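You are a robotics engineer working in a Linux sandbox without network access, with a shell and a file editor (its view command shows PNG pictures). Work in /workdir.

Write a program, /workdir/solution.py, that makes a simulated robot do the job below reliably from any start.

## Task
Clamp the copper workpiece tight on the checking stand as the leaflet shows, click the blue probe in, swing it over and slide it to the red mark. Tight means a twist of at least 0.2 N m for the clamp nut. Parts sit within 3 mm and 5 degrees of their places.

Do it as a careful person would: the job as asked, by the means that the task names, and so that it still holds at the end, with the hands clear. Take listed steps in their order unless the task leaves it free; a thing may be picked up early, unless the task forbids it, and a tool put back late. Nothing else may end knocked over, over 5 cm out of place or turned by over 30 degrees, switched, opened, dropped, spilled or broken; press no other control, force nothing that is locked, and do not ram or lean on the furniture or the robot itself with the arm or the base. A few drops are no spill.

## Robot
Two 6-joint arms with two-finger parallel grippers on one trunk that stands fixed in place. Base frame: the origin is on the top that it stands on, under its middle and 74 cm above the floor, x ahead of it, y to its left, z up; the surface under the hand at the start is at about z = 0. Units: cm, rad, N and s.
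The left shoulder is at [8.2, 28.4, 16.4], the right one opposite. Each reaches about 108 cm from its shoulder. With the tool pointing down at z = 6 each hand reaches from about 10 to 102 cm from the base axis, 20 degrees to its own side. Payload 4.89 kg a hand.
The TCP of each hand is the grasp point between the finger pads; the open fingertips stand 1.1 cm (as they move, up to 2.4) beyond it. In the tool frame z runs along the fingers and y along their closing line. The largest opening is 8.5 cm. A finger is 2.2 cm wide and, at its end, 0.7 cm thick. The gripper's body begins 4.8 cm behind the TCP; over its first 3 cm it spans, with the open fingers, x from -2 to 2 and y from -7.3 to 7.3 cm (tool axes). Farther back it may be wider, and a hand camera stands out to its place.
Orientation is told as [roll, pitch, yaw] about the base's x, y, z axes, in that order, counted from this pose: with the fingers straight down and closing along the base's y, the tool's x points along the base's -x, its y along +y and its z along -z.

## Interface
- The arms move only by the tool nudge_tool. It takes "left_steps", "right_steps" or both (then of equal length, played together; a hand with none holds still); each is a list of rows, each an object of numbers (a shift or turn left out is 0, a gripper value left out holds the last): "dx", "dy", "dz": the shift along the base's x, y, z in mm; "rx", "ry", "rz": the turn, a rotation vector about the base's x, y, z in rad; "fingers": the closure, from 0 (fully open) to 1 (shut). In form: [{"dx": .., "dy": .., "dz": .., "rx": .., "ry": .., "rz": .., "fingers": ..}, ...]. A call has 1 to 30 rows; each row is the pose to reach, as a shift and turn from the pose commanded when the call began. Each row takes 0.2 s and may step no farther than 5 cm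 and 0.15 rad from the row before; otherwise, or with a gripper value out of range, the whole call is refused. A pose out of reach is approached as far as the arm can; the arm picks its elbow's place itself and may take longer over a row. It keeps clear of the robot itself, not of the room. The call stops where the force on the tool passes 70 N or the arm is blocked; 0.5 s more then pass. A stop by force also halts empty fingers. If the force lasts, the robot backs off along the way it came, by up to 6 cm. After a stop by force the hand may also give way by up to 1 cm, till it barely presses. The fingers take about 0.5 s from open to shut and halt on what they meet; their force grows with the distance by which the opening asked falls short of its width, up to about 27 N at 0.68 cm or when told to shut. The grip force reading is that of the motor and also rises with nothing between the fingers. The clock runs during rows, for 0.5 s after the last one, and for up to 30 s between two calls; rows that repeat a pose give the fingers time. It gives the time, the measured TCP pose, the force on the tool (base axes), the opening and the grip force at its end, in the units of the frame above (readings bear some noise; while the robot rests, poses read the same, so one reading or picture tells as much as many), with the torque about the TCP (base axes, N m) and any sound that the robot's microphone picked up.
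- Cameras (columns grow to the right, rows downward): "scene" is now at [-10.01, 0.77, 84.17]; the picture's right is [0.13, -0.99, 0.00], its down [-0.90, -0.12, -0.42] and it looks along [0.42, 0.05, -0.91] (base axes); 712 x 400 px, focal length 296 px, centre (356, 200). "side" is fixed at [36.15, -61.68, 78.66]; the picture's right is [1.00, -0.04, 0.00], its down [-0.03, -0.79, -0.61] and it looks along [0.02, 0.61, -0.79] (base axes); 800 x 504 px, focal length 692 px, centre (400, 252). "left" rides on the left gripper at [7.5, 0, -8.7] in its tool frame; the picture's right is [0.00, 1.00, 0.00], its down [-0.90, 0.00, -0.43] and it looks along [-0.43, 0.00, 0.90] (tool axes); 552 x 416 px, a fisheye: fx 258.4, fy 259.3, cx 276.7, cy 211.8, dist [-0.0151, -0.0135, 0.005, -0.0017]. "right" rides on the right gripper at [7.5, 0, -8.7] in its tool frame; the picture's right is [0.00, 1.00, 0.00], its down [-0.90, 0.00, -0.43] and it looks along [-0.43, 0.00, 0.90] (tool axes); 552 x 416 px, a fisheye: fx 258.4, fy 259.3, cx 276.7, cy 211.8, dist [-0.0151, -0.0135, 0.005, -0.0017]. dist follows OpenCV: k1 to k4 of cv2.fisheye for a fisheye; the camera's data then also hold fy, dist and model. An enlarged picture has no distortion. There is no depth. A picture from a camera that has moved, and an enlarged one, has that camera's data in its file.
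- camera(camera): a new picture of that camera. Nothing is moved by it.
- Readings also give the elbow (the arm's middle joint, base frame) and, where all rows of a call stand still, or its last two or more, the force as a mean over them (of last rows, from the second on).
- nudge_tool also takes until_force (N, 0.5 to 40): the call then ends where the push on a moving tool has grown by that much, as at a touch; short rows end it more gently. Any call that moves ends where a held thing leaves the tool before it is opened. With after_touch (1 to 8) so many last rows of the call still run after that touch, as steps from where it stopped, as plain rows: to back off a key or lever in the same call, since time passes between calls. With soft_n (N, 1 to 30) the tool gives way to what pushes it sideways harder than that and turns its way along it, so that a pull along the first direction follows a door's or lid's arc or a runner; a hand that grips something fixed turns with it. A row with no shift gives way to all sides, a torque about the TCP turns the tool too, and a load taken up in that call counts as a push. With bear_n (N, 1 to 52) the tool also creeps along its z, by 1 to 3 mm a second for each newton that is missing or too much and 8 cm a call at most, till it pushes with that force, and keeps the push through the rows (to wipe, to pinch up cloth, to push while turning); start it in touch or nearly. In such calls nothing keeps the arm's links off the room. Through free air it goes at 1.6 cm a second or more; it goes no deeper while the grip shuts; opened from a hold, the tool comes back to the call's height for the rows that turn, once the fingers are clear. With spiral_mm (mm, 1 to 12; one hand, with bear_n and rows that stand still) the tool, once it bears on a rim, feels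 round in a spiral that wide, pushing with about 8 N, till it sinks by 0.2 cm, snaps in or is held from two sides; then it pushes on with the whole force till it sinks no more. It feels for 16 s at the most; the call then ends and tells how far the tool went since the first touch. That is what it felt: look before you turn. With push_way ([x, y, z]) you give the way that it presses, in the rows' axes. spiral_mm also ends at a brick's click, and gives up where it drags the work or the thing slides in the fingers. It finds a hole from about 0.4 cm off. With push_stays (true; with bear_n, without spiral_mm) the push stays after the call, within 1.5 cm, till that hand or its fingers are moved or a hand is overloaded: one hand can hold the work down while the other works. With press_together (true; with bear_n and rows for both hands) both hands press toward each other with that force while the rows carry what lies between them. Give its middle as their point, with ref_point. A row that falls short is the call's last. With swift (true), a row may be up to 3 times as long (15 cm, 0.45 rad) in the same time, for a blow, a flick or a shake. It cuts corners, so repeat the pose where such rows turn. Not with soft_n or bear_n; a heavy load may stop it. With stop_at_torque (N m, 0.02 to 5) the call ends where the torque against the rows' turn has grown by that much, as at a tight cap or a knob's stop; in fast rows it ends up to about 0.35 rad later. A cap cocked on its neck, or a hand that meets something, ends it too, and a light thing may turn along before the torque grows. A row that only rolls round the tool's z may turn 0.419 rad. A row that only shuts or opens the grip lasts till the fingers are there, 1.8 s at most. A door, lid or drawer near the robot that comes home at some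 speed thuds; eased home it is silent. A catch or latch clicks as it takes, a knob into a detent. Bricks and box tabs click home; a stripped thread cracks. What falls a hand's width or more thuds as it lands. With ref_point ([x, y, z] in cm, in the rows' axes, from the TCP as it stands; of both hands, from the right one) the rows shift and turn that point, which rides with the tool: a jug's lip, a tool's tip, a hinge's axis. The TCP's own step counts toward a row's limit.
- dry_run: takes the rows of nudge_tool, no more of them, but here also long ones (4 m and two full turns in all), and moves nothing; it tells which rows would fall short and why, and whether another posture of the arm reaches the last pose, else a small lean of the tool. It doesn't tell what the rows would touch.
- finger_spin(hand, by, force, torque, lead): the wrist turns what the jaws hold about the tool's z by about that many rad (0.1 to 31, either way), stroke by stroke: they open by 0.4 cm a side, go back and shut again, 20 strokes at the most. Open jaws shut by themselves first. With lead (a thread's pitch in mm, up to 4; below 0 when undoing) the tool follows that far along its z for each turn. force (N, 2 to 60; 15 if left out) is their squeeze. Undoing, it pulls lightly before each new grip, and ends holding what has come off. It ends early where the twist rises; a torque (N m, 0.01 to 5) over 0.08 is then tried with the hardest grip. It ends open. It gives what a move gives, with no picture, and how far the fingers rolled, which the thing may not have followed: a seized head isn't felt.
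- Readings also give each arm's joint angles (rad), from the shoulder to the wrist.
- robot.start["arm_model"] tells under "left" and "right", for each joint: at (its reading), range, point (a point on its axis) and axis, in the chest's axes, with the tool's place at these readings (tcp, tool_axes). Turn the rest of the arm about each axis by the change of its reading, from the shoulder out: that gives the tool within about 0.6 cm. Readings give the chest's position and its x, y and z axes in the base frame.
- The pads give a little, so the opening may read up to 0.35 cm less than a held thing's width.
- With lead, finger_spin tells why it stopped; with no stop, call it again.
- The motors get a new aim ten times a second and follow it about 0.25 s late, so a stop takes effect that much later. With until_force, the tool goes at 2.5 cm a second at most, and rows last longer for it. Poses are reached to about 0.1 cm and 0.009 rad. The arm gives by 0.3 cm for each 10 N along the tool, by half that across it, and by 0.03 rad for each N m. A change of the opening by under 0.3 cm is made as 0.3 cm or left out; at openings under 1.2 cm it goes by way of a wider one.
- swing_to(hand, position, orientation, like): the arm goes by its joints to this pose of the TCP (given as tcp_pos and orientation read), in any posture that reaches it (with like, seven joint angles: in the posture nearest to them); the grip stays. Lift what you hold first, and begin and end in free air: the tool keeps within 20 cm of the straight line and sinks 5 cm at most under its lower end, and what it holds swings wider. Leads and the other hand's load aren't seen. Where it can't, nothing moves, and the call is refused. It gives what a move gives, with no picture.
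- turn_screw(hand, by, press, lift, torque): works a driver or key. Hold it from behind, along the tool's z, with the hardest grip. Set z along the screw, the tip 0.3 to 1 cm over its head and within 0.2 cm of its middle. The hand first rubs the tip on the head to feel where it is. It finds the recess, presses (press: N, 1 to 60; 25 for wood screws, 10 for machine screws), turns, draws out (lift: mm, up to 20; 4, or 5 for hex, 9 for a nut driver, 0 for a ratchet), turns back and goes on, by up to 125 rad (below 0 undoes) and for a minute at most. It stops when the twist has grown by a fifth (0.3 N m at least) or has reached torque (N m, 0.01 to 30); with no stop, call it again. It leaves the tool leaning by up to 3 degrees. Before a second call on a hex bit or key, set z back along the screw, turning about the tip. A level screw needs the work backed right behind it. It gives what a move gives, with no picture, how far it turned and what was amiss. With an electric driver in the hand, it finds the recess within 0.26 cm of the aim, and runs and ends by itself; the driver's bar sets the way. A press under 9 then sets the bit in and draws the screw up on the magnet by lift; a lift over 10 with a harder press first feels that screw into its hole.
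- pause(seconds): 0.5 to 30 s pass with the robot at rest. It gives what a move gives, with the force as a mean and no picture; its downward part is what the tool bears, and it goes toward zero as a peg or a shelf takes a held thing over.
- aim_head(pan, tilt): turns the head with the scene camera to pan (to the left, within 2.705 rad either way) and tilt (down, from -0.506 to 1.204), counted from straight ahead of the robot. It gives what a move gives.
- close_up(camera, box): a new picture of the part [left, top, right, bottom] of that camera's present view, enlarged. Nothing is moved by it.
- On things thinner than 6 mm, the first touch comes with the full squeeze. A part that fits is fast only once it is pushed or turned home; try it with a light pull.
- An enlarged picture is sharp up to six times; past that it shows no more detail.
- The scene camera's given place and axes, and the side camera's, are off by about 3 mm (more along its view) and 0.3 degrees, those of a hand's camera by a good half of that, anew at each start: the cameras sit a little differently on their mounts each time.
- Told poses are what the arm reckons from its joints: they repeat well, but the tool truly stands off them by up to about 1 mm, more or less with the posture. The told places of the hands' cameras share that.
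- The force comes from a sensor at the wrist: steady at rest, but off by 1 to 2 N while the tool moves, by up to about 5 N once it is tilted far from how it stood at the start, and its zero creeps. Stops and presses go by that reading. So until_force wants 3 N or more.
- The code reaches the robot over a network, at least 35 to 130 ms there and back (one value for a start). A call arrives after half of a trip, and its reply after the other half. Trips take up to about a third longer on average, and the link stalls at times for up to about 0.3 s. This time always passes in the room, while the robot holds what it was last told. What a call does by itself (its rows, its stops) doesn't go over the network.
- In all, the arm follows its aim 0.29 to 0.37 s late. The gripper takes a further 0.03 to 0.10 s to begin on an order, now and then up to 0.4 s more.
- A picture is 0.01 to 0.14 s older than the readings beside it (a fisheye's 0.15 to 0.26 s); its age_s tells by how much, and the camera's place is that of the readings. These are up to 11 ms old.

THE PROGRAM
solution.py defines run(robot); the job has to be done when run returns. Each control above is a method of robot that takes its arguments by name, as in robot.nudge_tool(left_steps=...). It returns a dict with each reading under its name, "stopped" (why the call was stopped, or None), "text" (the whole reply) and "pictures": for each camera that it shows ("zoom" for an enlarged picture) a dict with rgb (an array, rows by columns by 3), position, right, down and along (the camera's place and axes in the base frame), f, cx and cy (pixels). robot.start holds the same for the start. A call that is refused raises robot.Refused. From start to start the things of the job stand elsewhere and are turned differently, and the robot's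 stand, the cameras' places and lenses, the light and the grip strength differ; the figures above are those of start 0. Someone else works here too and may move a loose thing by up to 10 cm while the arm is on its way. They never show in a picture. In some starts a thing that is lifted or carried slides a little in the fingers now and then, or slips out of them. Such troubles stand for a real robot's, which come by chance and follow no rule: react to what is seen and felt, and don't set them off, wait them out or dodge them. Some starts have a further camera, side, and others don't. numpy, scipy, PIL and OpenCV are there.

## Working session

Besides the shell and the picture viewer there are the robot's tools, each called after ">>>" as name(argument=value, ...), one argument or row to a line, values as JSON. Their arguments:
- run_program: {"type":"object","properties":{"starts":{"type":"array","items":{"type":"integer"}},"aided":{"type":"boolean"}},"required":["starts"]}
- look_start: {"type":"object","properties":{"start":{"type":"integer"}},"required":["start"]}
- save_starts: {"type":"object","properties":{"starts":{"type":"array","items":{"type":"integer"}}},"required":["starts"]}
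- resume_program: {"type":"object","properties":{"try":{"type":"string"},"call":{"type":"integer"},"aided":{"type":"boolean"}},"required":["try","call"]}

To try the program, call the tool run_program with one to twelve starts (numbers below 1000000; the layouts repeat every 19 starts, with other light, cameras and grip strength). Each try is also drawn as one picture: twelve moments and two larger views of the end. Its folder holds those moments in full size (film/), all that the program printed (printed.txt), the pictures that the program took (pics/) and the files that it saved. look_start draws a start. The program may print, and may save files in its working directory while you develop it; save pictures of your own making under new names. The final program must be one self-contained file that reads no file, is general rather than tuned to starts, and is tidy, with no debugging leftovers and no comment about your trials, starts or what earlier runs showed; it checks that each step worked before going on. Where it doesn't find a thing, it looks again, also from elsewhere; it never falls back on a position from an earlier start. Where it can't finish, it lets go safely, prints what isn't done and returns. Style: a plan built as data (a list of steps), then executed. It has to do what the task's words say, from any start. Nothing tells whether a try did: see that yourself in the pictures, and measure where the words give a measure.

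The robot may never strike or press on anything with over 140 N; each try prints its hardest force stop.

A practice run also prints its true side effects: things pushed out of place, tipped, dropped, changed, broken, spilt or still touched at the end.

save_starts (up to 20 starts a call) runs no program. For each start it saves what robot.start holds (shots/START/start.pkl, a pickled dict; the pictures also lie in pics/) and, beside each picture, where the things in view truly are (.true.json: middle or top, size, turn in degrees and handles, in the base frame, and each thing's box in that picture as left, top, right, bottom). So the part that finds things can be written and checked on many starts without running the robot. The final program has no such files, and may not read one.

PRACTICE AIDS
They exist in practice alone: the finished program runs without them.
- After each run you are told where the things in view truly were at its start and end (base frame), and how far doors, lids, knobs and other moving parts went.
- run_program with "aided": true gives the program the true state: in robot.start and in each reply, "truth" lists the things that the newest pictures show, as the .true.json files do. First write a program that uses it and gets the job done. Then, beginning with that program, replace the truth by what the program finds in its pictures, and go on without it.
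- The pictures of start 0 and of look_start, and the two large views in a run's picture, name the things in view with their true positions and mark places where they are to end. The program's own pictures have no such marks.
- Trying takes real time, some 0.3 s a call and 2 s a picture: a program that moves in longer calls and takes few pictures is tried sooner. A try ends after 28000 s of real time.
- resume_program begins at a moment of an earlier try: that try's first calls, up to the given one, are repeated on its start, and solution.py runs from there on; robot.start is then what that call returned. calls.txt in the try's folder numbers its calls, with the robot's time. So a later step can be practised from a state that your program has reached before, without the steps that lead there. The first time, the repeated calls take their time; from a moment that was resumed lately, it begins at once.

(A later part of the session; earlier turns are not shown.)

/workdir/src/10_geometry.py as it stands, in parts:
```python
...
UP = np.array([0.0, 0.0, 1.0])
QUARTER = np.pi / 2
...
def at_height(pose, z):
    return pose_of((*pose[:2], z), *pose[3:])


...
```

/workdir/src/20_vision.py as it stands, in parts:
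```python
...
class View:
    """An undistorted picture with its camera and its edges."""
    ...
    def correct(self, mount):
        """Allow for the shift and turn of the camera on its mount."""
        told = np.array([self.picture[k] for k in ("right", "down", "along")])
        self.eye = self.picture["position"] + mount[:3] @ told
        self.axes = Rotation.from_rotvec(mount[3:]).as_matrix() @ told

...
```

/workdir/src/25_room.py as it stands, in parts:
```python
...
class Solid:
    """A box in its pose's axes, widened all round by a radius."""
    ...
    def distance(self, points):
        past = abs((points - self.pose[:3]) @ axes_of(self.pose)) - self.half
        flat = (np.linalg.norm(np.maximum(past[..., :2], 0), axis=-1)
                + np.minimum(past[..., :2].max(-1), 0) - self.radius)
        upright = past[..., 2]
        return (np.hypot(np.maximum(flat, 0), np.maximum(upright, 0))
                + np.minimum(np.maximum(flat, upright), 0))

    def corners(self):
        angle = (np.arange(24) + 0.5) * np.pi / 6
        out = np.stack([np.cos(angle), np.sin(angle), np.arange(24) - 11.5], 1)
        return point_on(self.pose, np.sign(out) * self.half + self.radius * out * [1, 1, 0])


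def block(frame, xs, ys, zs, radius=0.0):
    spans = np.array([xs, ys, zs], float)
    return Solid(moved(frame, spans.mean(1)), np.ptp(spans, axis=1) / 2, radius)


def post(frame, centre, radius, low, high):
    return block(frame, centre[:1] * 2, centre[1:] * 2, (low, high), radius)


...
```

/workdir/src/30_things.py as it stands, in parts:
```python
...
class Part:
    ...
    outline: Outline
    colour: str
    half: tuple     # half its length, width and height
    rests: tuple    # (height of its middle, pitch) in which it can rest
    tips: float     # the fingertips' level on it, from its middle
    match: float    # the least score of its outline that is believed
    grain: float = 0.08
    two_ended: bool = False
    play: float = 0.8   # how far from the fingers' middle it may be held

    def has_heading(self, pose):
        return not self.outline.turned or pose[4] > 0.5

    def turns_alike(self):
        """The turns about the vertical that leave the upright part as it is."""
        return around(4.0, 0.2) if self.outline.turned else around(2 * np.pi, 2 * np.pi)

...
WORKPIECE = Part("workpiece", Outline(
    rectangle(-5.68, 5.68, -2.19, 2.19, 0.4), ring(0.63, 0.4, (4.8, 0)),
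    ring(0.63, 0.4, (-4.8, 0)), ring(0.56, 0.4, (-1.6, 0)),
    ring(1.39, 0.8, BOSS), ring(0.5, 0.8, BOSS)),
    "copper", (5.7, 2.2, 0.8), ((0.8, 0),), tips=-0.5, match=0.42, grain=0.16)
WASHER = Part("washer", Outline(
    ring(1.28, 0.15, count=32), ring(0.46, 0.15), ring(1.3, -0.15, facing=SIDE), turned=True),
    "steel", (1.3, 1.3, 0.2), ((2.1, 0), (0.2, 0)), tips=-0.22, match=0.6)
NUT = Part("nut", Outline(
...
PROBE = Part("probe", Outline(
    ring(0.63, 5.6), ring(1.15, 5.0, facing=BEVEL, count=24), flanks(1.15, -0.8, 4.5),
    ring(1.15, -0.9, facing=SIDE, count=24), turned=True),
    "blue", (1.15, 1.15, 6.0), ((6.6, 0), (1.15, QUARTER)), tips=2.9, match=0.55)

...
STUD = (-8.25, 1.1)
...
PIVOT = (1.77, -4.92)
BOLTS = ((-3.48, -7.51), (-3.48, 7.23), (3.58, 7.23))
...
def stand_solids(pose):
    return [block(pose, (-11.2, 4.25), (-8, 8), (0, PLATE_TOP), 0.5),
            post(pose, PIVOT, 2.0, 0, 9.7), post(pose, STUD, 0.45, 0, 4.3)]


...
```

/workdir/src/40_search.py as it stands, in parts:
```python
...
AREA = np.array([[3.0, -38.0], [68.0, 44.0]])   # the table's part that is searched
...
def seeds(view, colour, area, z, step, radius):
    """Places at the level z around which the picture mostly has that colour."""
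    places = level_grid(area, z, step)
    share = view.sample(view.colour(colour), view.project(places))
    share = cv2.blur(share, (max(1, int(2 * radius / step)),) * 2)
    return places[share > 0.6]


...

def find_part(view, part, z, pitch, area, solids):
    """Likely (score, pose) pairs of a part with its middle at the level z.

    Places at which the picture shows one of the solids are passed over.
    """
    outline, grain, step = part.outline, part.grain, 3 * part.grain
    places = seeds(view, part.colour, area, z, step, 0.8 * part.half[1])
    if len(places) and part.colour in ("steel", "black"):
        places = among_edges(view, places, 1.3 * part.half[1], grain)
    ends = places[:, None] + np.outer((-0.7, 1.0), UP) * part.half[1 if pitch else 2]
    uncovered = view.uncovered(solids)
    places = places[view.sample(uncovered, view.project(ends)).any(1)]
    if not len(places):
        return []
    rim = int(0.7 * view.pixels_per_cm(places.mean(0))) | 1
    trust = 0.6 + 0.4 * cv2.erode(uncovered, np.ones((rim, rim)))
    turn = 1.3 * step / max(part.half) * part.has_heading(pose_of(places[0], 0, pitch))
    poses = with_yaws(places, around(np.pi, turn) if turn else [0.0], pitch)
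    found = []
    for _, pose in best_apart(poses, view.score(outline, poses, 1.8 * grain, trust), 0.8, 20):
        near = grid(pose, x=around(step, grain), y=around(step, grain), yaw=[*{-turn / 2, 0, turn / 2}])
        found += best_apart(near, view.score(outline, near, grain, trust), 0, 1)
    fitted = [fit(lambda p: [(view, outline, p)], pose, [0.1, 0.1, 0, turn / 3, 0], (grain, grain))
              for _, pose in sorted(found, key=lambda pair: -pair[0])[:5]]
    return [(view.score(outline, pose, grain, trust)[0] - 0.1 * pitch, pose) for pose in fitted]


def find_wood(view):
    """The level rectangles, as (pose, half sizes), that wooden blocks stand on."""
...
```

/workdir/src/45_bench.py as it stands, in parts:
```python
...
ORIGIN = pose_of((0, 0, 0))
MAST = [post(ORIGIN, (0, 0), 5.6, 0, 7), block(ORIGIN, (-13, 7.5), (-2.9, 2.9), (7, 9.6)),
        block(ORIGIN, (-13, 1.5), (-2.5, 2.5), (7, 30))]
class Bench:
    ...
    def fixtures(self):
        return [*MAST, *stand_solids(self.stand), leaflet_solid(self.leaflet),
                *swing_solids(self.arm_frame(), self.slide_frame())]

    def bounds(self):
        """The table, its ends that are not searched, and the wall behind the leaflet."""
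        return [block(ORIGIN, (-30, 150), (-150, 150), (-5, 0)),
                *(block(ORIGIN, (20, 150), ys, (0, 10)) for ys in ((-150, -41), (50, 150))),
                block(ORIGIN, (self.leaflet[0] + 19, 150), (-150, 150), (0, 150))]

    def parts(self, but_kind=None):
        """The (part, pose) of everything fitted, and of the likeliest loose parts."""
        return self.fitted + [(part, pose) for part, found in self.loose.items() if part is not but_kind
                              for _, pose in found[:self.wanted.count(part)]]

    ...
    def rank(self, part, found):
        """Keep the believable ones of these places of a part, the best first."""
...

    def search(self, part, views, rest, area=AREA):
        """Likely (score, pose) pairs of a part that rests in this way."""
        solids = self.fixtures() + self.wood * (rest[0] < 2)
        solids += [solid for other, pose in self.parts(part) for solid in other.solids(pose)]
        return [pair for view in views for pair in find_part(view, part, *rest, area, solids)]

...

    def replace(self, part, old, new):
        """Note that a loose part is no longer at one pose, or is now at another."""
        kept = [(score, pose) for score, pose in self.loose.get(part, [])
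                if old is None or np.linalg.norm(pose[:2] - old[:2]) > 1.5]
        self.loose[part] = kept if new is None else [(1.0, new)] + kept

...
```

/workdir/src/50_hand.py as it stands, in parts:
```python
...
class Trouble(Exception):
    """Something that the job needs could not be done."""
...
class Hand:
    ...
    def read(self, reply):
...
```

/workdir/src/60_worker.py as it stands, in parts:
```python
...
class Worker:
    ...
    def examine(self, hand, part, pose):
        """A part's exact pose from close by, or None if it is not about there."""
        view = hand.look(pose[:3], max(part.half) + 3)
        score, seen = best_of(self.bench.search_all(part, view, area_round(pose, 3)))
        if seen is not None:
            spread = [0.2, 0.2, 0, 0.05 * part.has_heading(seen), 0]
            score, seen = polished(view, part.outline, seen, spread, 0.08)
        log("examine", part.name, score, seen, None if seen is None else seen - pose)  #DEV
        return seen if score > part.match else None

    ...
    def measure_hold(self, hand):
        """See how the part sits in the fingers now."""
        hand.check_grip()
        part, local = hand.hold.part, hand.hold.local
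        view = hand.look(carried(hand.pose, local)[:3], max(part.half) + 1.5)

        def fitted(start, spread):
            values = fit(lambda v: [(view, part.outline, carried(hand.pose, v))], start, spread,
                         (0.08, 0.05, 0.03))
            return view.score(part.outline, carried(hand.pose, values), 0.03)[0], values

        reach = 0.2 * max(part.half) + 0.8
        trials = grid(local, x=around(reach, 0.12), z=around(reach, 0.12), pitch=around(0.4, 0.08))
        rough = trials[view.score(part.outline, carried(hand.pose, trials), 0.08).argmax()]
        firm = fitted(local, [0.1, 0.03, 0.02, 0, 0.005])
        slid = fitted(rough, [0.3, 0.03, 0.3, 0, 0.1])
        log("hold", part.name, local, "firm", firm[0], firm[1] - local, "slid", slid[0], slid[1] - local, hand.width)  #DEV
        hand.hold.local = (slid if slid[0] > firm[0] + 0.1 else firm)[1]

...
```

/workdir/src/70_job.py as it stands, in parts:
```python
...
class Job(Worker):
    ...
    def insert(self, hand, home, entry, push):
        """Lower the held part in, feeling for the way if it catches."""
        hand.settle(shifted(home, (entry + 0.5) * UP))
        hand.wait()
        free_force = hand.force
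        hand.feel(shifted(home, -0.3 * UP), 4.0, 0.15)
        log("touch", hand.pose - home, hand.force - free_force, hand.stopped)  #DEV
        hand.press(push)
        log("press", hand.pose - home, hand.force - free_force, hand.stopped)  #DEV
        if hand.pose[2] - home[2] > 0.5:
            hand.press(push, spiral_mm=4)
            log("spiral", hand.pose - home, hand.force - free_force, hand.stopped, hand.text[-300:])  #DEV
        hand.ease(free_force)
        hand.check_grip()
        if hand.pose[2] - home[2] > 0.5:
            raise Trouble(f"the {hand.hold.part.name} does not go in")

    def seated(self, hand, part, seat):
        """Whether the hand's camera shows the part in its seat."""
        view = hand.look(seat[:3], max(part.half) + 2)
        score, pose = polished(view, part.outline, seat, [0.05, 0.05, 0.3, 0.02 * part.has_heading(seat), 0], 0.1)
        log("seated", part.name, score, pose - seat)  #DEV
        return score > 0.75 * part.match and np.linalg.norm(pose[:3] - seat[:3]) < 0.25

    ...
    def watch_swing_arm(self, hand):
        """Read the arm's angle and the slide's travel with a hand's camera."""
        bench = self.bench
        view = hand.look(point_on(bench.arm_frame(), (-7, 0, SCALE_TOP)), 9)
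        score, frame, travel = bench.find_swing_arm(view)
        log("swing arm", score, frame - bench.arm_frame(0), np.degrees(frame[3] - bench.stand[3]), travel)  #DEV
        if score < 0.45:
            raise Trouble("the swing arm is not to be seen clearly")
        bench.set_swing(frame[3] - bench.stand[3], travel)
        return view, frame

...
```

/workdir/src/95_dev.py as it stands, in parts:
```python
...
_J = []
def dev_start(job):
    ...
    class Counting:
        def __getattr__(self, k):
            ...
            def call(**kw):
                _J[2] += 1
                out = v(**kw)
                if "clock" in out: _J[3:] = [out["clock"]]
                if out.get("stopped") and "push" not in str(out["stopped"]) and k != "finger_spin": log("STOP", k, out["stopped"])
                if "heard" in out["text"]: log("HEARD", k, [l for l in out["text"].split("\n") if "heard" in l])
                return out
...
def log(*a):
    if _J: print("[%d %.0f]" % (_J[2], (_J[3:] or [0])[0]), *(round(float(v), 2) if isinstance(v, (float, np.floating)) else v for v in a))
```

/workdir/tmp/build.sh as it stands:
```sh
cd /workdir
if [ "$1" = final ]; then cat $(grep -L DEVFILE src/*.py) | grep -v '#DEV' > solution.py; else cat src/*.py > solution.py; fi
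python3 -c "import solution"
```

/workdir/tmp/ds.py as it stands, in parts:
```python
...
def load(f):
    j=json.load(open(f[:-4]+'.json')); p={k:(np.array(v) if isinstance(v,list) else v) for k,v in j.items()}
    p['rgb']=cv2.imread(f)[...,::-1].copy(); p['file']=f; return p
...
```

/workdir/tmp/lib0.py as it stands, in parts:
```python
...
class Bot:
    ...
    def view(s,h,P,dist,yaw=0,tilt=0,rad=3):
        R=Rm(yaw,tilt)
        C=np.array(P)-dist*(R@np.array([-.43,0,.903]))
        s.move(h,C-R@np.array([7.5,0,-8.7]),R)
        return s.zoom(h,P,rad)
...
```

```bash
cd /workdir; head -60 runs/028_start1/printed.txt | cut -c1-260; ls runs/028_start1/pics | wc -l
```

```text
[26 35] gauge right [ 41.27 -10.05   0.     0.     0.  ] [ 0.08 -0.08 -0.05] [ 0.24 -0.78  0.23] [0.9  0.79 0.88 0.83]
[46 65] gauge left [41.38 -9.97  0.   -0.    0.  ] [0.13 0.02 0.04] [-2.54  3.35  2.7 ] [0.87 0.77 0.87 0.73]
[46 65] bearings [41.38 -9.97  0.   -0.    0.  ] [51.31 -5.9   0.    0.03  0.  ] 79.99
Done: find the checking stand.
[61 78] survey workpiece [(0.75, [17.4, 6.2, 0.8, -2.0, 0.0])] probe [(0.95, [27.3, -28.1, 6.6, 0.0, 0.0])] nut [(1.06, [36.6, 17.5, 0.8, 0.0, 0.0])] washer [(1.0, [44.6, 5.4, 2.1, 0.0, 0.0])] pin [(0.74, [23.1, -2.1, 1.5, 0.0, 0.0]), (0.64, [15.3, -9.7, 1.5, 
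[68 98] approach left [23.14 -2.14  4.28  0.    0.  ] room 2.15 cost 0.08
[70 99] examine pin 0.62 [23.06 -2.1   1.5   0.    0.  ] [-0.08  0.04  0.    0.    0.  ]
[78 113] gripped [23.03 -2.07  4.25  0.    0.  ] [-0.03  0.03 -0.03  0.    0.  ] 0.99 [ 0.7 -0.3  1.1]
[79 115] STOP nudge_tool stopped in row 6 (left hand): the held thing left the tool; the commanded pose is now the measured one
Setback while trying to put in the first pin: the pin is not between the fingers as it should be.
[97 129] survey workpiece [(0.74, [17.4, 6.2, 0.8, -1.9, 0.0])] probe [(0.94, [27.3, -28.1, 6.6, 0.0, 0.0])] nut [(1.06, [36.6, 17.5, 0.8, 0.0, 0.0])] washer [(0.99, [44.6, 5.4, 2.1, 0.0, 0.0])] pin [(0.74, [23.1, -2.1, 1.5, 0.0, 0.0]), (0.62, [15.3, -9.7, 1.5
[104 149] approach left [23.12 -2.1   4.28  0.    0.  ] room 2.15 cost 0.08
[106 150] examine pin 0.62 [23.04 -2.04  1.5   0.    0.  ] [-0.07  0.07  0.    0.    0.  ]
[114 164] gripped [23.08 -2.04  4.27 -0.    0.  ] [ 0.04 -0.   -0.01 -0.    0.  ] 0.99 [ 0.2 -0.2  1.1]
[117 167] hold pin [-0.03  0.   -2.77  0.   -0.  ] firm 0.66 [ 0.04  0.02 -0.    0.   -0.  ] slid 0.61 [ 0.73  0.   -0.69  0.    0.36] 0.99
[120 170] approach left [ 33.12 -15.27   4.87  -0.     0.  ] room 0.73 cost 0.68
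[122 172] hold pin [ 0.01  0.02 -2.77  0.   -0.  ] firm 0.71 [-0.01  0.   -0.01  0.   -0.  ] slid 0.71 [ 0.22 -0.   -0.37  0.    0.02] 0.99
[128 181] STOP nudge_tool stopped in row 15 (left hand): the force on the tool changed by as much as was asked; the commanded pose now lies on the row's line, as far along as the tool got
[128 181] touch [-0.01 -0.01 -0.   -0.   -0.  ] [ 0.1 -1.5  1.4] stopped in row 15 (left hand): the force on the tool changed by as much as was asked; the commanded pose now lies on the row's line, as far along as the tool got
[129 183] press [ 0.01 -0.05 -0.01 -0.   -0.  ] [-2.1  1.6 12.9] None
[135 189] seated pin 0.53 [ 0.02 -0.04 -0.08  0.    0.  ]
Done: put in the first pin.
[143 204] approach right [15.33 -9.71  4.28  0.    0.  ] room 2.15 cost 0.08
[145 205] examine pin 0.77 [15.15 -9.73  1.5   0.    0.  ] [-0.18 -0.02  0.    0.    0.  ]
[153 219] gripped [15.15 -9.78  4.24  0.   -0.  ] [ 0.   -0.05 -0.04  0.   -0.  ] 0.99 [-0.5  0.1  0.5]
[156 222] hold pin [-0.    0.   -2.74  0.    0.  ] firm 0.51 [ 0.06 -0.02  0.    0.    0.  ] slid 0.51 [ 0.83 -0.05 -0.83  0.    0.4 ] 0.99
[160 229] approach right [32.99 -5.81  4.84  1.4  -0.  ] room 0.69 cost 0.82
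[162 230] hold pin [ 0.06 -0.02 -2.74  0.    0.  ] firm 0.63 [-0.14 -0.07 -0.01  0.   -0.  ] slid 0.43 [ 1.34 -0.04  0.89  0.   -0.35] 0.99
[168 239] STOP nudge_tool stopped in row 15 (right hand): the force on the tool changed by as much as was asked; the commanded pose now lies on the row's line, as far along as the tool got
[168 239] touch [ 0.06  0.02 -0.03  0.   -0.  ] [0.6 0.5 0.5] stopped in row 15 (right hand): the force on the tool changed by as much as was asked; the commanded pose now lies on the row's line, as far along as the tool got
[169 241] press [ 0.06  0.06 -0.06  0.   -0.  ] [-0.4 -1.8 13.4] None
[175 247] seated pin 0.58 [ 0.02  0.   -0.06  0.    0.  ]
Done: put in the second pin.
[183 262] approach left [17.44  6.2   2.5  -1.95  0.  ] room 0.82 cost 0.67
[185 263] examine workpiece 0.8 [17.45  6.23  0.8  -1.94  0.  ] [0.02 0.03 0.   0.01 0.  ]
[193 277] gripped [17.39  6.24  2.45 -1.94 -0.  ] [-0.06  0.01 -0.05 -0.   -0.  ] 4.36 [ 0.6 -0.3  1.2]
[196 280] hold workpiece [-0.02  0.   -1.65  0.    0.  ] firm 0.68 [ 0.03  0.1  -0.02  0.    0.01] slid 0.72 [ 0.15  0.08 -0.13  0.    0.01] 4.36
[199 285] approach left [ 33.03 -10.42   4.47  -1.57  -0.01] room 0.74 cost 0.71
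[201 286] hold workpiece [ 0.02  0.1  -1.67  0.    0.01] firm 0.7 [ 0.01  0.   -0.01  0.    0.  ] slid 0.7 [ 0.01  0.   -0.01  0.    0.  ] 4.36
[207 296] STOP nudge_tool stopped in row 20 (left hand): the force on the tool changed by as much as was asked; the commanded pose now lies on the row's line, as far along as the tool got
[207 296] touch [ 0.03 -0.08 -0.02 -0.    0.  ] [0.8 0.  0.4] stopped in row 20 (left hand): the force on the tool changed by as much as was asked; the commanded pose now lies on the row's line, as far along as the tool got
[208 299] press [ 0.06 -0.11 -0.04 -0.    0.  ] [-0.2  1.6 11. ] None
[214 304] seated workpiece 0.81 [ 0.03 -0.01 -0.08  0.    0.  ]
Done: lay the workpiece on the pins.
[218 309] approach left [44.64  5.43  4.26 -0.6   0.  ] room 1.16 cost 0.22
[220 310] examine washer 1.09 [44.65  5.56  2.1   0.    0.  ] [0.   0.13 0.   0.   0.  ]
[228 324] gripped [44.63  5.6   4.3  -0.61  0.  ] [-0.02  0.04  0.04 -0.01  0.  ] 2.6 [ 0.6 -0.2  1.2]
[231 327] hold washer [ 0.04 -0.   -2.2   0.   -0.  ] firm 0.65 [ 0.11 -0.   -0.01  0.    0.  ] slid 0.77 [ 0.28  0.01 -0.32  0.   -0.09] 2.6
[234 331] approach left [21.92 -3.96  3.54 -0.57  0.09] room 1.47 cost 0.02
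[236 332] hold washer [ 0.32  0.01 -2.52  0.   -0.09] firm 0.74 [ 0.02  0.01 -0.02  0.    0.  ] slid 0.74 [ 0.23  0.02 -0.35  0.   -0.01] 2.6
[238 339] STOP nudge_tool stopped in row 2 (left hand): the force on the tool changed by as much as was asked; the commanded pose now lies on the row's line, as far along as the tool got
[238 339] set down [21.93 -3.95 -0.04 -0.57 -0.  ] [ 0.8 -0.1  1.3]
[248 356] approach right [21.93 -3.95  2.48  0.    0.  ] room 0.48 cost 1.12
[250 357] examine washer 0.78 [20.87 -3.91  2.1   0.    0.  ] [-1.06  0.04  1.9   0.57  0.  ]
[253 361] approach right [20.87 -3.91  4.26  0.    0.  ] room 2.26 cost 0.08
[255 362] examine washer 0.78 [20.86 -3.91  2.1   0.    0.  ] [-0.01 -0.    0.    0.    0.  ]
[263 376] gripped [20.87 -3.89  4.26 -0.01  0.  ] [ 0.01  0.02  0.   -0.01  0.  ] 0.0 [-0.6  0.5  0.2]
Setback while trying to put the washer on the stud: the washer is not between the fingers as it should be.
[281 391] survey probe [(0.94, [27.3, -28.1, 6.6, 0.0, 0.0])] nut [(1.05, [36.6, 17.5, 0.8, 0.0, 0.0])] washer [(0.81, [21.1, -3.9, 2.1, 0.0, 0.0])]
[288 407] approach right [21.1  -3.87  4.26  0.    0.  ] room 2.26 cost 0.07
186
```

View /workdir/runs/028_start1/film.png

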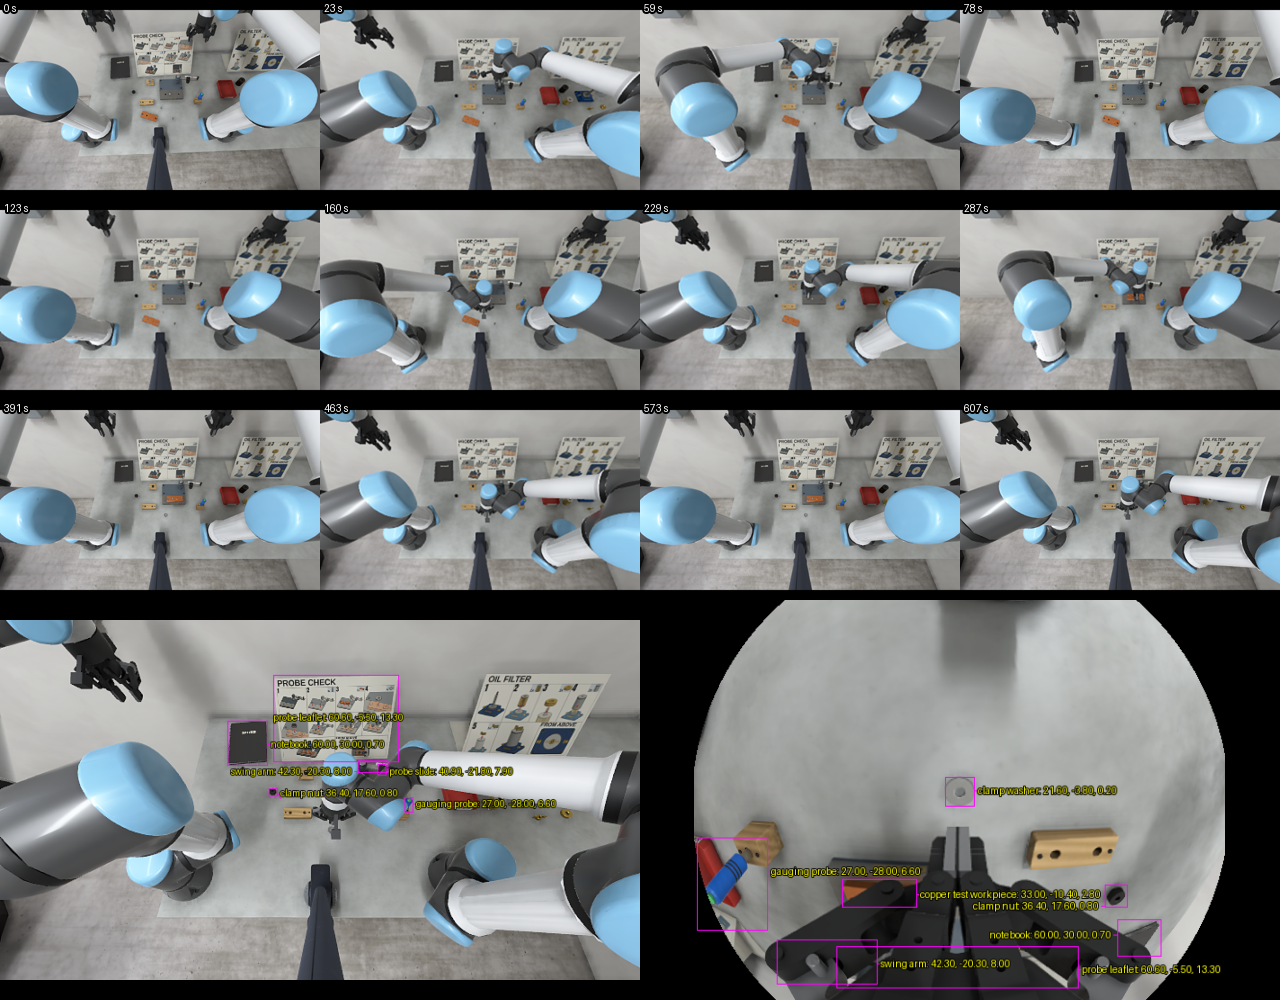

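```bash
cd /workdir; df -h . | tail -1; du -sh runs; ls runs/028_start1/pics | head -80 | tr '\n' ' '; grep -n close_up runs/028_start1/calls.txt | sed -n 1,60p | cut -c1-110 | grep -v scene
```

```text
/dev/vda        252G  2.0G   80G   3% /
508M	runs
000_left.json 000_left.png 000_right.json 000_right.png 000_scene.json 000_scene.png 000_side.json 000_side.png 008_scene.json 008_scene.png 009_zoom.json 009_zoom.png 016_zoom.json 016_zoom.png 021_zoom.json 021_zoom.png 026_zoom.json 026_zoom.png 031_zoom.json 031_zoom.png 041_zoom.json 041_zoom.png 046_zoom.json 046_zoom.png 051_zoom.json 051_zoom.png 056_zoom.json 056_zoom.png 066_scene.json 066_scene.png 067_zoom.json 067_zoom.png 068_zoom.json 068_zoom.png 069_zoom.json 069_zoom.png 070_zoom.json 070_zoom.png 071_zoom.json 071_zoom.png 072_zoom.json 072_zoom.png 073_zoom.json 073_zoom.png 084_zoom.json 084_zoom.png 108_scene.json 108_scene.png 109_zoom.json 109_zoom.png 110_zoom.json 110_zoom.png 111_zoom.json 111_zoom.png 112_zoom.json 112_zoom.png 113_zoom.json 113_zoom.png 114_zoom.json 114_zoom.png 115_zoom.json 115_zoom.png 126_zoom.json 126_zoom.png 138_zoom.json 138_zoom.png 144_zoom.json 144_zoom.png 158_zoom.json 158_zoom.png 170_zoom.json 170_zoom.png 182_zoom.json 182_zoom.png 189_zoom.json 189_zoom.png 203_zoom.json 203_zoom.png 214_zoom.json 214_zoom.png 8:8 6.9 s close_up
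14:14 19.0 s close_up
18:18 24.5 s close_up
22:22 29.7 s close_up
26:26 34.9 s close_up
34:34 49.3 s close_up
38:38 54.8 s close_up
42:42 60.0 s close_up
46:46 65.1 s close_up
55:55 78.0 s close_up
56:56 78.1 s close_up
57:57 78.1 s close_up
58:58 78.2 s close_up
59:59 78.3 s close_up
60:60 78.4 s close_up
61:61 78.4 s close_up
70:70 99.1 s close_up
91:91 129.5 s close_up
92:92 129.6 s close_up
93:93 129.6 s close_up
94:94 129.7 s close_up
95:95 129.8 s close_up
96:96 129.8 s close_up
97:97 129.9 s close_up
106:106 150.0 s close_up
117:117 166.7 s close_up
122:122 171.5 s close_up
135:135 188.7 s close_up
145:145 204.9 s close_up
156:156 222.0 s close_up
162:162 229.8 s close_up
175:175 247.1 s close_up
185:185 262.6 s close_up
196:196 280.2 s close_up
201:201 285.9 s close_up
214:214 304.5 s close_up
220:220 310.5 s close_up
231:231 326.7 s close_up
236:236 332.1 s close_up
250:250 357.3 s close_up
255:255 362.1 s close_up
275:275 390.7 s close_up
276:276 391.0 s close_up
277:277 391.0 s close_up
278:278 391.1 s close_up
279:279 391.2 s close_up
280:280 391.2 s close_up
281:281 391.3 s close_up
290:290 408.0 s close_up
310:310 436.8 s close_up
311:311 436.8 s close_up
312:312 436.9 s close_up
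313:313 437.0 s close_up
314:314 437.0 s close_up
315:315 437.1 s close_up
316:316 437.2 s close_up
325:325 453.7 s close_up
345:345 482.0 s close_up
346:346 482.1 s close_up
347:347 482.2 s close_up
```

```bash
cd /workdir; python3 - <<'EOF'
p='src/30_things.py'
s=open(p).read()
s=s.replace('''    play: float = 0.8 ''','''    perch: float = 0.0  # the height of its middle on its wooden block, if it has one
    play: float = 0.8 ''')
s=s.replace("((2.1, 0), (0.2, 0)), tips=-0.22, match=0.6)","((0.2, 0),), tips=-0.22, match=0.6, perch=2.1)")
s=s.replace("((6.6, 0), (1.15, QUARTER)), tips=2.9, match=0.55)","((1.15, QUARTER),), tips=2.9, match=0.55, perch=6.6)")
s=s.replace('''            post(pose, PIVOT, 2.0, 0, 9.7), post(pose, STUD, 0.45, 0, 4.3)]''','''            post(pose, PIVOT, 2.0, 0, 9.7), post(pose, STUD, 0.45, 0, 4.3),
            *(post(pose, bolt, 0.6, 0, 2.25) for bolt in BOLTS)]''')
open(p,'w').write(s)

p='src/25_room.py'
s=open(p).read()
s=s.replace('''    def corners(self):''','''    def top(self):
        return self.corners()[:, 2].max()

    def is_under(self, points):
        """Whether each point is over this (level) solid."""
        return self.distance(points * [1, 1, 0] + self.pose[2] * UP) < 0

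    def corners(self):''')
open(p,'w').write(s)

p='src/40_search.py'
s=open(p).read()
s=s.replace('''def find_part(view, part, z, pitch, area, solids):
    """Likely (score, pose) pairs of a part with its middle at the level z.
''','''def find_part(view, part, floor, z, pitch, area, solids):
    """Likely (score, pose) pairs of a part over a floor, with its middle at the level z.
''')
s=s.replace('''    places = seeds(view, part.colour, area, z, step, 0.8 * part.half[1])
''','''    places = seeds(view, part.colour, area, z, step, 0.8 * part.half[1])
    places = places[floor.is_under(places)]
''')
open(p,'w').write(s)

p='src/45_bench.py'
s=open(p).read()
s=s.replace('''MAST = [''','''TABLE = block(ORIGIN, (-30, 150), (-150, 150), (-5, 0))
MAST = [''')
s=s.replace('''        return [block(ORIGIN, (-30, 150), (-150, 150), (-5, 0)),
                *(block''','''        return [TABLE, *(block''')
a=s.index('    def search(self'); b=s.index('    def replace(self')
s=s[:a]+'''    def floors(self):
        """The level tops on which something may come to lie."""
        slabs = [part.solids(pose)[0] for part, pose in self.parts() if part is WORKPIECE]
        return [TABLE, stand_solids(self.stand)[0], *self.wood, *slabs]

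    def floor_under(self, pose):
        return max(floor.top() for floor in self.floors()
                   if floor is TABLE or floor.is_under(pose[:3]) and floor.top() < pose[2])

    def stances(self, part, floors):
        """The ways (floor, height of its middle, pitch) in which a part may rest, likeliest first."""
        perches = [(wood, part.perch, 0) for wood in self.wood if part.perch]
        return [perches] + [[(floor, floor.top() + z, pitch) for floor in floors] for z, pitch in part.rests]

    def search(self, part, views, stances, area=AREA):
        """Likely (score, pose) pairs of a part that rests in one of these ways."""
        solids = self.fixtures() + self.wood
        solids += [solid for other, pose in self.parts(part) for solid in other.solids(pose)]
        return [pair for view in views for floor, z, pitch in stances
                for pair in find_part(view, part, floor, z, pitch, area,
                                      [solid for solid in solids if solid.top() > floor.top() + 0.1])]

    def search_all(self, part, view, area):
        """Likely (score, pose) pairs of a part, however it rests."""
        return self.search(part, [view], sum(self.stances(part, self.floors()), []), area)

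    def find_loose(self, overview, tiles):
        """Look for everything that is not in place yet."""
        self.loose = {}
        self.wood = [Solid(pose, (*half, 1.6)) for pose, half in find_wood(overview)]
        for part in dict.fromkeys(self.wanted):
            found = []
            for stances in self.stances(part, [TABLE]):
                found += self.search(part, [overview] if part is WORKPIECE else tiles, stances)
                self.rank(part, found)
                if len(self.loose[part]) >= self.wanted.count(part):
                    break
        for part, pose in self.parts():
            if part is PROBE and not pose[4] and part in self.wanted:
                self.holder = [post(at_height(pose, 0), (0, 0), 3.2, 0, 4.6)]
            for wood in self.wood:
                if part is WASHER and wood.is_under(pose[:3]):
                    wood.half = (*wood.half[:2], 1.1)

'''+s[b:]
open(p,'w').write(s)

p='src/60_worker.py'
s=open(p).read()
s=s.replace('''        hand.hold.local = (slid if slid[0] > firm[0] + 0.1 else firm)[1]''','''        note("hold", view, part=part.name, hand=hand.pose, local=local, width=hand.width)  #DEV
        hand.hold.local = (slid if slid[0] > firm[0] + 0.3 else firm)[1]''')
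s=s.replace('''        return seen if score > part.match else None''','''        note("examine", view, part=part.name, hand=hand.pose, pose=seen)  #DEV
        return seen if score > part.match else None''')
open(p,'w').write(s)
p='src/70_job.py'
s=open(p).read()
s=s.replace('''        log("seated", part.name, score, pose - seat)  #DEV''','''        log("seated", part.name, score, pose - seat)  #DEV
        note("seated", view, part=part.name, hand=hand.pose, pose=seat)  #DEV''')
s=s.replace('''        if score < 0.45:
            raise Trouble("the swing''','''        note("swing", view, hand=hand.pose, frame=frame, travel=travel)  #DEV
        if score < 0.45:
            raise Trouble("the swing''')
open(p,'w').write(s)
p='src/20_vision.py'
s=open(p).read()
s=s.replace('''        told = np.array([self''','''        self.mount = mount  #DEV
        told = np.array([self''')
open(p,'w').write(s)
p='src/95_dev.py'
s=open(p).read()
s=s.replace('''"push" not in str(out["stopped"])''','''"as much as was asked" not in str(out["stopped"])''')
s+='''_N = []
def note(kind, view, **data):
    import pickle
    if not _J: return
    pic = dict(view.picture); pic["rgb"] = cv2.imencode(".png", np.asarray(pic["rgb"], np.uint8))[1]
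    _N.append(dict(kind=kind, call=_J[2], picture=pic, mount=view.mount, stand=_J[0].bench.stand, **data))
    pickle.dump(_N, open("notes.pkl", "wb"))
'''
open(p,'w').write(s)
EOF
sed -i 's/, hand.stopped)  #DEV/, bool(hand.stopped))  #DEV/' src/70_job.py
cat >> tmp/ds.py <<'EOF'
def notes(*pats):
    import pickle, solution as S
    for pat in pats:
        for f in sorted(glob.glob('/workdir/runs/'+pat+'/notes.pkl')):
            for n in pickle.load(open(f,'rb')):
                n['picture']['rgb']=cv2.imdecode(n['picture']['rgb'],1); n['view']=S.View(n['picture'],n['mount']); n['run']=f.split('/')[-2]
                if 'part' in n: n['part']=getattr(S,n['part'].upper())
                yield n
def sheet(ims,cols,size,f='/workdir/tmp/m.png'):
    ims=[cv2.resize(i,(size,size),interpolation=cv2.INTER_AREA) for i in ims]; ims+=[ims[0]*0]*(-len(ims)%cols)
    cv2.imwrite(f,np.vstack([np.hstack(ims[i:i+cols]) for i in range(0,len(ims),cols)]))
def label(im,t): cv2.putText(im,t,(4,24),0,.8,(0,255,255),2); return im
EOF
sh tmp/build.sh
```

```text
(no output)
```

>>> run_program(
  starts=[2,3],
)

```text
start 2: the program ran to its end; ended at 804 s after 344 calls; force stops 0; side effects: none; picture: runs/029_start2/film.png
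truly, at the start (base frame, cm): locating pin middle [20.2, -3.2, 1.5], turned 68.0 degrees; locating pin middle [29.3, -16.7, 1.5], turned 95.0 degrees; copper test workpiece middle [18.5, 14.2, 0.8], turned -24.0 degrees; clamp washer middle [44.5, 10.5, 2.1], turned -90.0 degrees; clamp nut middle [48.1, 20.5, 0.8], turned -152.0 degrees; gauging probe middle [27.0, -23.0, 6.6], turned -90.0 degrees; probe leaflet middle [57.9, -11.9, 13.3], turned -88.0 degrees; swing arm middle [42.3, -15.3, 8.0], turned to 80.0 degrees (shut 0.0, open 80.0); probe slide middle [40.9, -16.8, 7.9], slid to 0.0 (shut 0.0, open 4.2); notebook middle [60.0, 35.0, 0.7], turned -84.0 degrees
truly, at the end (base frame, cm): locating pin middle [33.0, -10.3, 2.1], turned 66.0 degrees; locating pin middle [33.0, -0.7, 2.1], turned 146.0 degrees; copper test workpiece middle [32.9, -5.5, 2.8], turned -90.0 degrees; clamp washer middle [32.9, -3.9, 3.4], turned -149.0 degrees; clamp nut middle [33.0, -3.9, 4.3], turned 45.0 degrees; gauging probe middle [32.9, -7.7, 9.8], turned -170.0 degrees; probe leaflet middle [57.9, -11.9, 13.3], turned -88.0 degrees; swing arm middle [37.6, -10.1, 8.0], turned to 0.1 degrees (shut 0.0, open 80.0); probe slide middle [32.9, -9.1, 7.9], slid to 2.88 (shut 0.0, open 4.2)
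truly, parts that move: swing arm turns from 0 (shut) to 80 (open) degrees: 80 at the start, -0 to 80 on the way, 0.1 at the end; probe slide slides from 0 (shut) to 42 (open) mm: 0 at the start, 0 to 28.8 on the way, 28.8 at the end
strokes: 4']
[249 586] tighten 0.0 [33.01 -3.92  6.   -3.13 -0.  ] [-1.   0.  -0.1]
[250 612] spin text ['fingers rolled: 3.002', 'strokes: 3']
[250 612] tighten 0.0 [33.01 -3.92  5.96 -2.98 -0.  ] [-0.5  0.2 -0.4]
[251 642] spin text ['fingers rolled: 3.002', 'strokes: 4']
[251 642] tighten 0.0 [32.97 -3.94  5.95 -2.85 -0.  ] [-0.9  0.1  0. ]
[252 666] spin text ['fingers rolled: 1.379', 'strokes: 3', 'stopped: the twist at the wrist rose to the torque asked for']
[252 666] tighten 0.3 [32.99 -3.9   5.95 -1.09 -0.  ] [-0.9  0.  -0.3]
Done: tighten the nut.
[260 679] approach right [ 27.09 -23.11  11.89   0.     0.  ] room 5.26 cost 0.01
[262 680] examine probe 0.98 [ 27.07 -22.95   6.6    0.     0.  ] [-0.02  0.16  0.    0.    0.  ]
[270 694] gripped [ 27.08 -22.93  11.91   0.     0.  ] [0.01 0.02 0.02 0.   0.  ] 2.29 [ 0.1 -0.9  1.7]
[273 698] hold probe [-0.   -0.   -5.31  0.   -0.  ] firm 0.6 [0.03 0.04 0.03 0.   0.  ] slid 0.61 [ 0.45  0.03  0.15  0.   -0.08] 2.29
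[276 702] approach right [ 39.48 -16.64  15.08  -0.    -0.  ] room 3.94 cost 0.01
[278 703] hold probe [ 0.02  0.04 -5.28  0.    0.  ] firm 0.63 [-0.03 -0.02  0.03  0.   -0.  ] slid 0.46 [ 1.78  0.02 -1.2   0.   -0.08] 2.29
[280 705] swing arm 0.91 [0.06 0.02 0.   1.39 0.  ] 79.79 -0.01
[287 719] touch [-0.   -0.02  0.15  0.    0.  ] [-0.2 -0.5  1.5] True
[288 722] press [ 0.02 -0.    0.14  0.    0.  ] [-0.7 -0.9  6.3] False
[291 726] HEARD nudge_tool ['heard: snap']
[291 726] click 23 [ 0.03 -0.04  0.03  0.   -0.  ] [-1.5 -3.1 21. ] a turn about the tool's z of: [2.618, -3.316]
chest position: [0.01, 0.01, 16.42]
chest axes: [[1.0, 0.0, 0.0003], [0.0, 1.0, -0.0001], [-0.0003, 0.0001, 1.0]]
head pan, tilt: [0.0, 1.098]
heard: snap
[298 732] seated probe 1.03 [ 0.01 -0.01 -0.02  0.    0.  ]
Done: click the probe in.
[303 739] swing arm 0.94 [0.04 0.02 0.   1.38 0.  ] 79.27 -0.27
[312 760] swung [ 0.01  0.57 -0.01 -0.07  0.  ] [ 0.4 -3.   1.7] True
[317 765] swing arm 0.88 [ 0.05  0.03  0.   -0.    0.  ] -0.18 0.3
Done: swing the probe over.
[322 772] swing arm 0.79 [ 0.02  0.01  0.   -0.    0.  ] -0.17 0.04
[322 772] mark (146, np.float64(-9.96627846349453)) (343, np.float64(-7.241173475556211))
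[335 790] slid [-0.01  0.01  0.03 -0.    0.  ] [ 1.5 -0.5  5.5]
[339 794] swing arm 0.87 [ 0.02  0.03  0.   -0.    0.  ] -0.07 2.86
[339 794] mark (65, np.float64(-9.996338626600524)) (322, np.float64(-10.063631242739055))
Done: slide the probe to the red mark.
Done: clear the hands.
The job is done.

start 3: the program ran to its end; ended at 1093 s after 754 calls; force stops 0; side effects: none; picture: runs/029_start3/film.png
truly, at the start (base frame, cm): locating pin middle [35.7, 9.6, 1.5], turned -165.0 degrees; locating pin middle [20.5, -13.6, 1.5], turned -37.0 degrees; copper test workpiece middle [33.5, 27.7, 0.8], turned -6.0 degrees; clamp washer middle [44.5, 10.5, 2.1], turned -90.0 degrees; clamp nut middle [23.7, 3.5, 0.8], turned -105.0 degrees; gauging probe middle [27.0, -23.0, 6.6], turned -90.0 degrees; swing arm middle [42.3, -15.3, 8.0], turned to 80.0 degrees (shut 0.0, open 80.0); probe slide middle [40.9, -16.8, 7.9], slid to 0.0 (shut 0.0, open 4.2); probe leaflet middle [59.5, -5.9, 13.3], turned -91.0 degrees; notebook middle [60.0, 35.0, 0.7], turned -84.0 degrees
truly, at the end (base frame, cm): locating pin middle [33.0, -10.3, 2.1], turned -166.0 degrees; copper test workpiece middle [33.0, -5.4, 2.8], turned -90.0 degrees; clamp washer middle [33.0, -3.8, 3.4], turned -147.0 degrees; clamp nut middle [33.0, -3.9, 4.3], turned 116.0 degrees; gauging probe middle [33.0, -8.1, 9.9], turned -166.0 degrees; probe slide middle [33.1, -9.5, 7.9], slid to 2.72 (shut 0.0, open 4.2); swing arm middle [37.6, -10.3, 8.0], turned to 2.4 degrees (shut 0.0, open 80.0); probe leaflet middle [59.5, -5.9, 13.3], turned -91.0 degrees; notebook middle [60.0, 35.0, 0.7], turned -84.0 degrees
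truly, parts that move: swing arm turns from 0 (shut) to 80 (open) degrees: 80 at the start, -0 to 80 on the way, 2.4 at the end; probe slide slides from 0 (shut) to 42 (open) mm: 0 at the start, 0 to 27.2 on the way, 27.2 at the end
 890] mark (62, np.float64(-10.038239398399362)) (328, np.float64(-9.85988744385698))
[589 906] slid [-0.01 -0.04  0.   -0.   -0.  ] [ 2.2 -1.1 -0.3]
[593 910] swing arm 0.79 [-0.12 -0.06  0.    0.03  0.  ] 1.47 2.63
[593 910] mark (75, np.float64(-10.043860618269008)) (334, np.float64(-9.825189558431074))
[606 925] slid [-0.02  0.01  0.    0.    0.  ] [3.  0.7 0.4]
Setback while trying to slide the probe to the red mark: the pointer does not stay at the red mark.
[616 935] swing arm 0.77 [-0.12 -0.05  0.    0.03  0.  ] 1.62 2.66
[616 935] mark (65, np.float64(-10.036710562020794)) (331, np.float64(-9.855380914200655))
[629 950] slid [-0.01  0.   -0.01  0.    0.01] [0.3 0.8 0. ]
[633 954] swing arm 0.77 [-0.14 -0.08  0.    0.03  0.  ] 1.73 2.67
[633 954] mark (62, np.float64(-10.024697134503803)) (328, np.float64(-9.876585669740203))
[643 967] slid [-0.02 -0.02  0.01  0.   -0.  ] [3.1 1.3 0.2]
[647 970] swing arm 0.81 [-0.12 -0.08  0.    0.04  0.  ] 2.13 2.61
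[647 970] mark (72, np.float64(-10.03935256522272)) (338, np.float64(-9.81917932692193))
[660 986] slid [-0.01 -0.03  0.04 -0.01 -0.  ] [ 2.  -1.7  5. ]
[664 990] swing arm 0.79 [-0.14 -0.06  0.    0.04  0.  ] 2.08 2.67
[664 990] mark (71, np.float64(-10.02997039530637)) (321, np.float64(-9.84626462590485))
[677 1006] slid [0.02 0.05 0.01 0.   0.  ] [-0.9 -1.   0.4]
Setback while trying to slide the probe to the red mark: the pointer does not stay at the red mark.
[687 1016] swing arm 0.79 [-0.12 -0.08  0.    0.04  0.  ] 2.14 2.69
[687 1016] mark (65, np.float64(-10.023619364313758)) (346, np.float64(-9.878802499367353))
[700 1032] slid [-0.02 -0.03  0.01 -0.   -0.  ] [ 2.  -0.4  0.2]
[704 1035] swing arm 0.81 [-0.14 -0.09  0.    0.04  0.  ] 2.2 2.7
[704 1035] mark (53, np.float64(-10.034993393995125)) (332, np.float64(-9.923295351120402))
[717 1051] slid [-0.02 -0.    0.05  0.    0.  ] [ 0.9 -1.3 -0.6]
[721 1054] swing arm 0.8 [-0.14 -0.05  0.    0.04  0.  ] 2.16 2.69
[721 1054] mark (61, np.float64(-10.041681448255597)) (326, np.float64(-9.898825298200641))
[732 1068] slid [ 0.02 -0.01  0.08 -0.   -0.  ] [ 2.4  0.1 11.5]
[736 1072] swing arm 0.85 [-0.16 -0.11  0.    0.04  0.  ] 2.16 2.58
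[736 1072] mark (76, np.float64(-10.023458536749644)) (326, np.float64(-9.782959323813554))
[749 1087] slid [-0.01 -0.01 -0.05 -0.    0.  ] [-0.8  0.1  0.9]
Setback while trying to slide the probe to the red mark: the pointer does not stay at the red mark.
Not done: slide the probe to the red mark; clear the hands.
```

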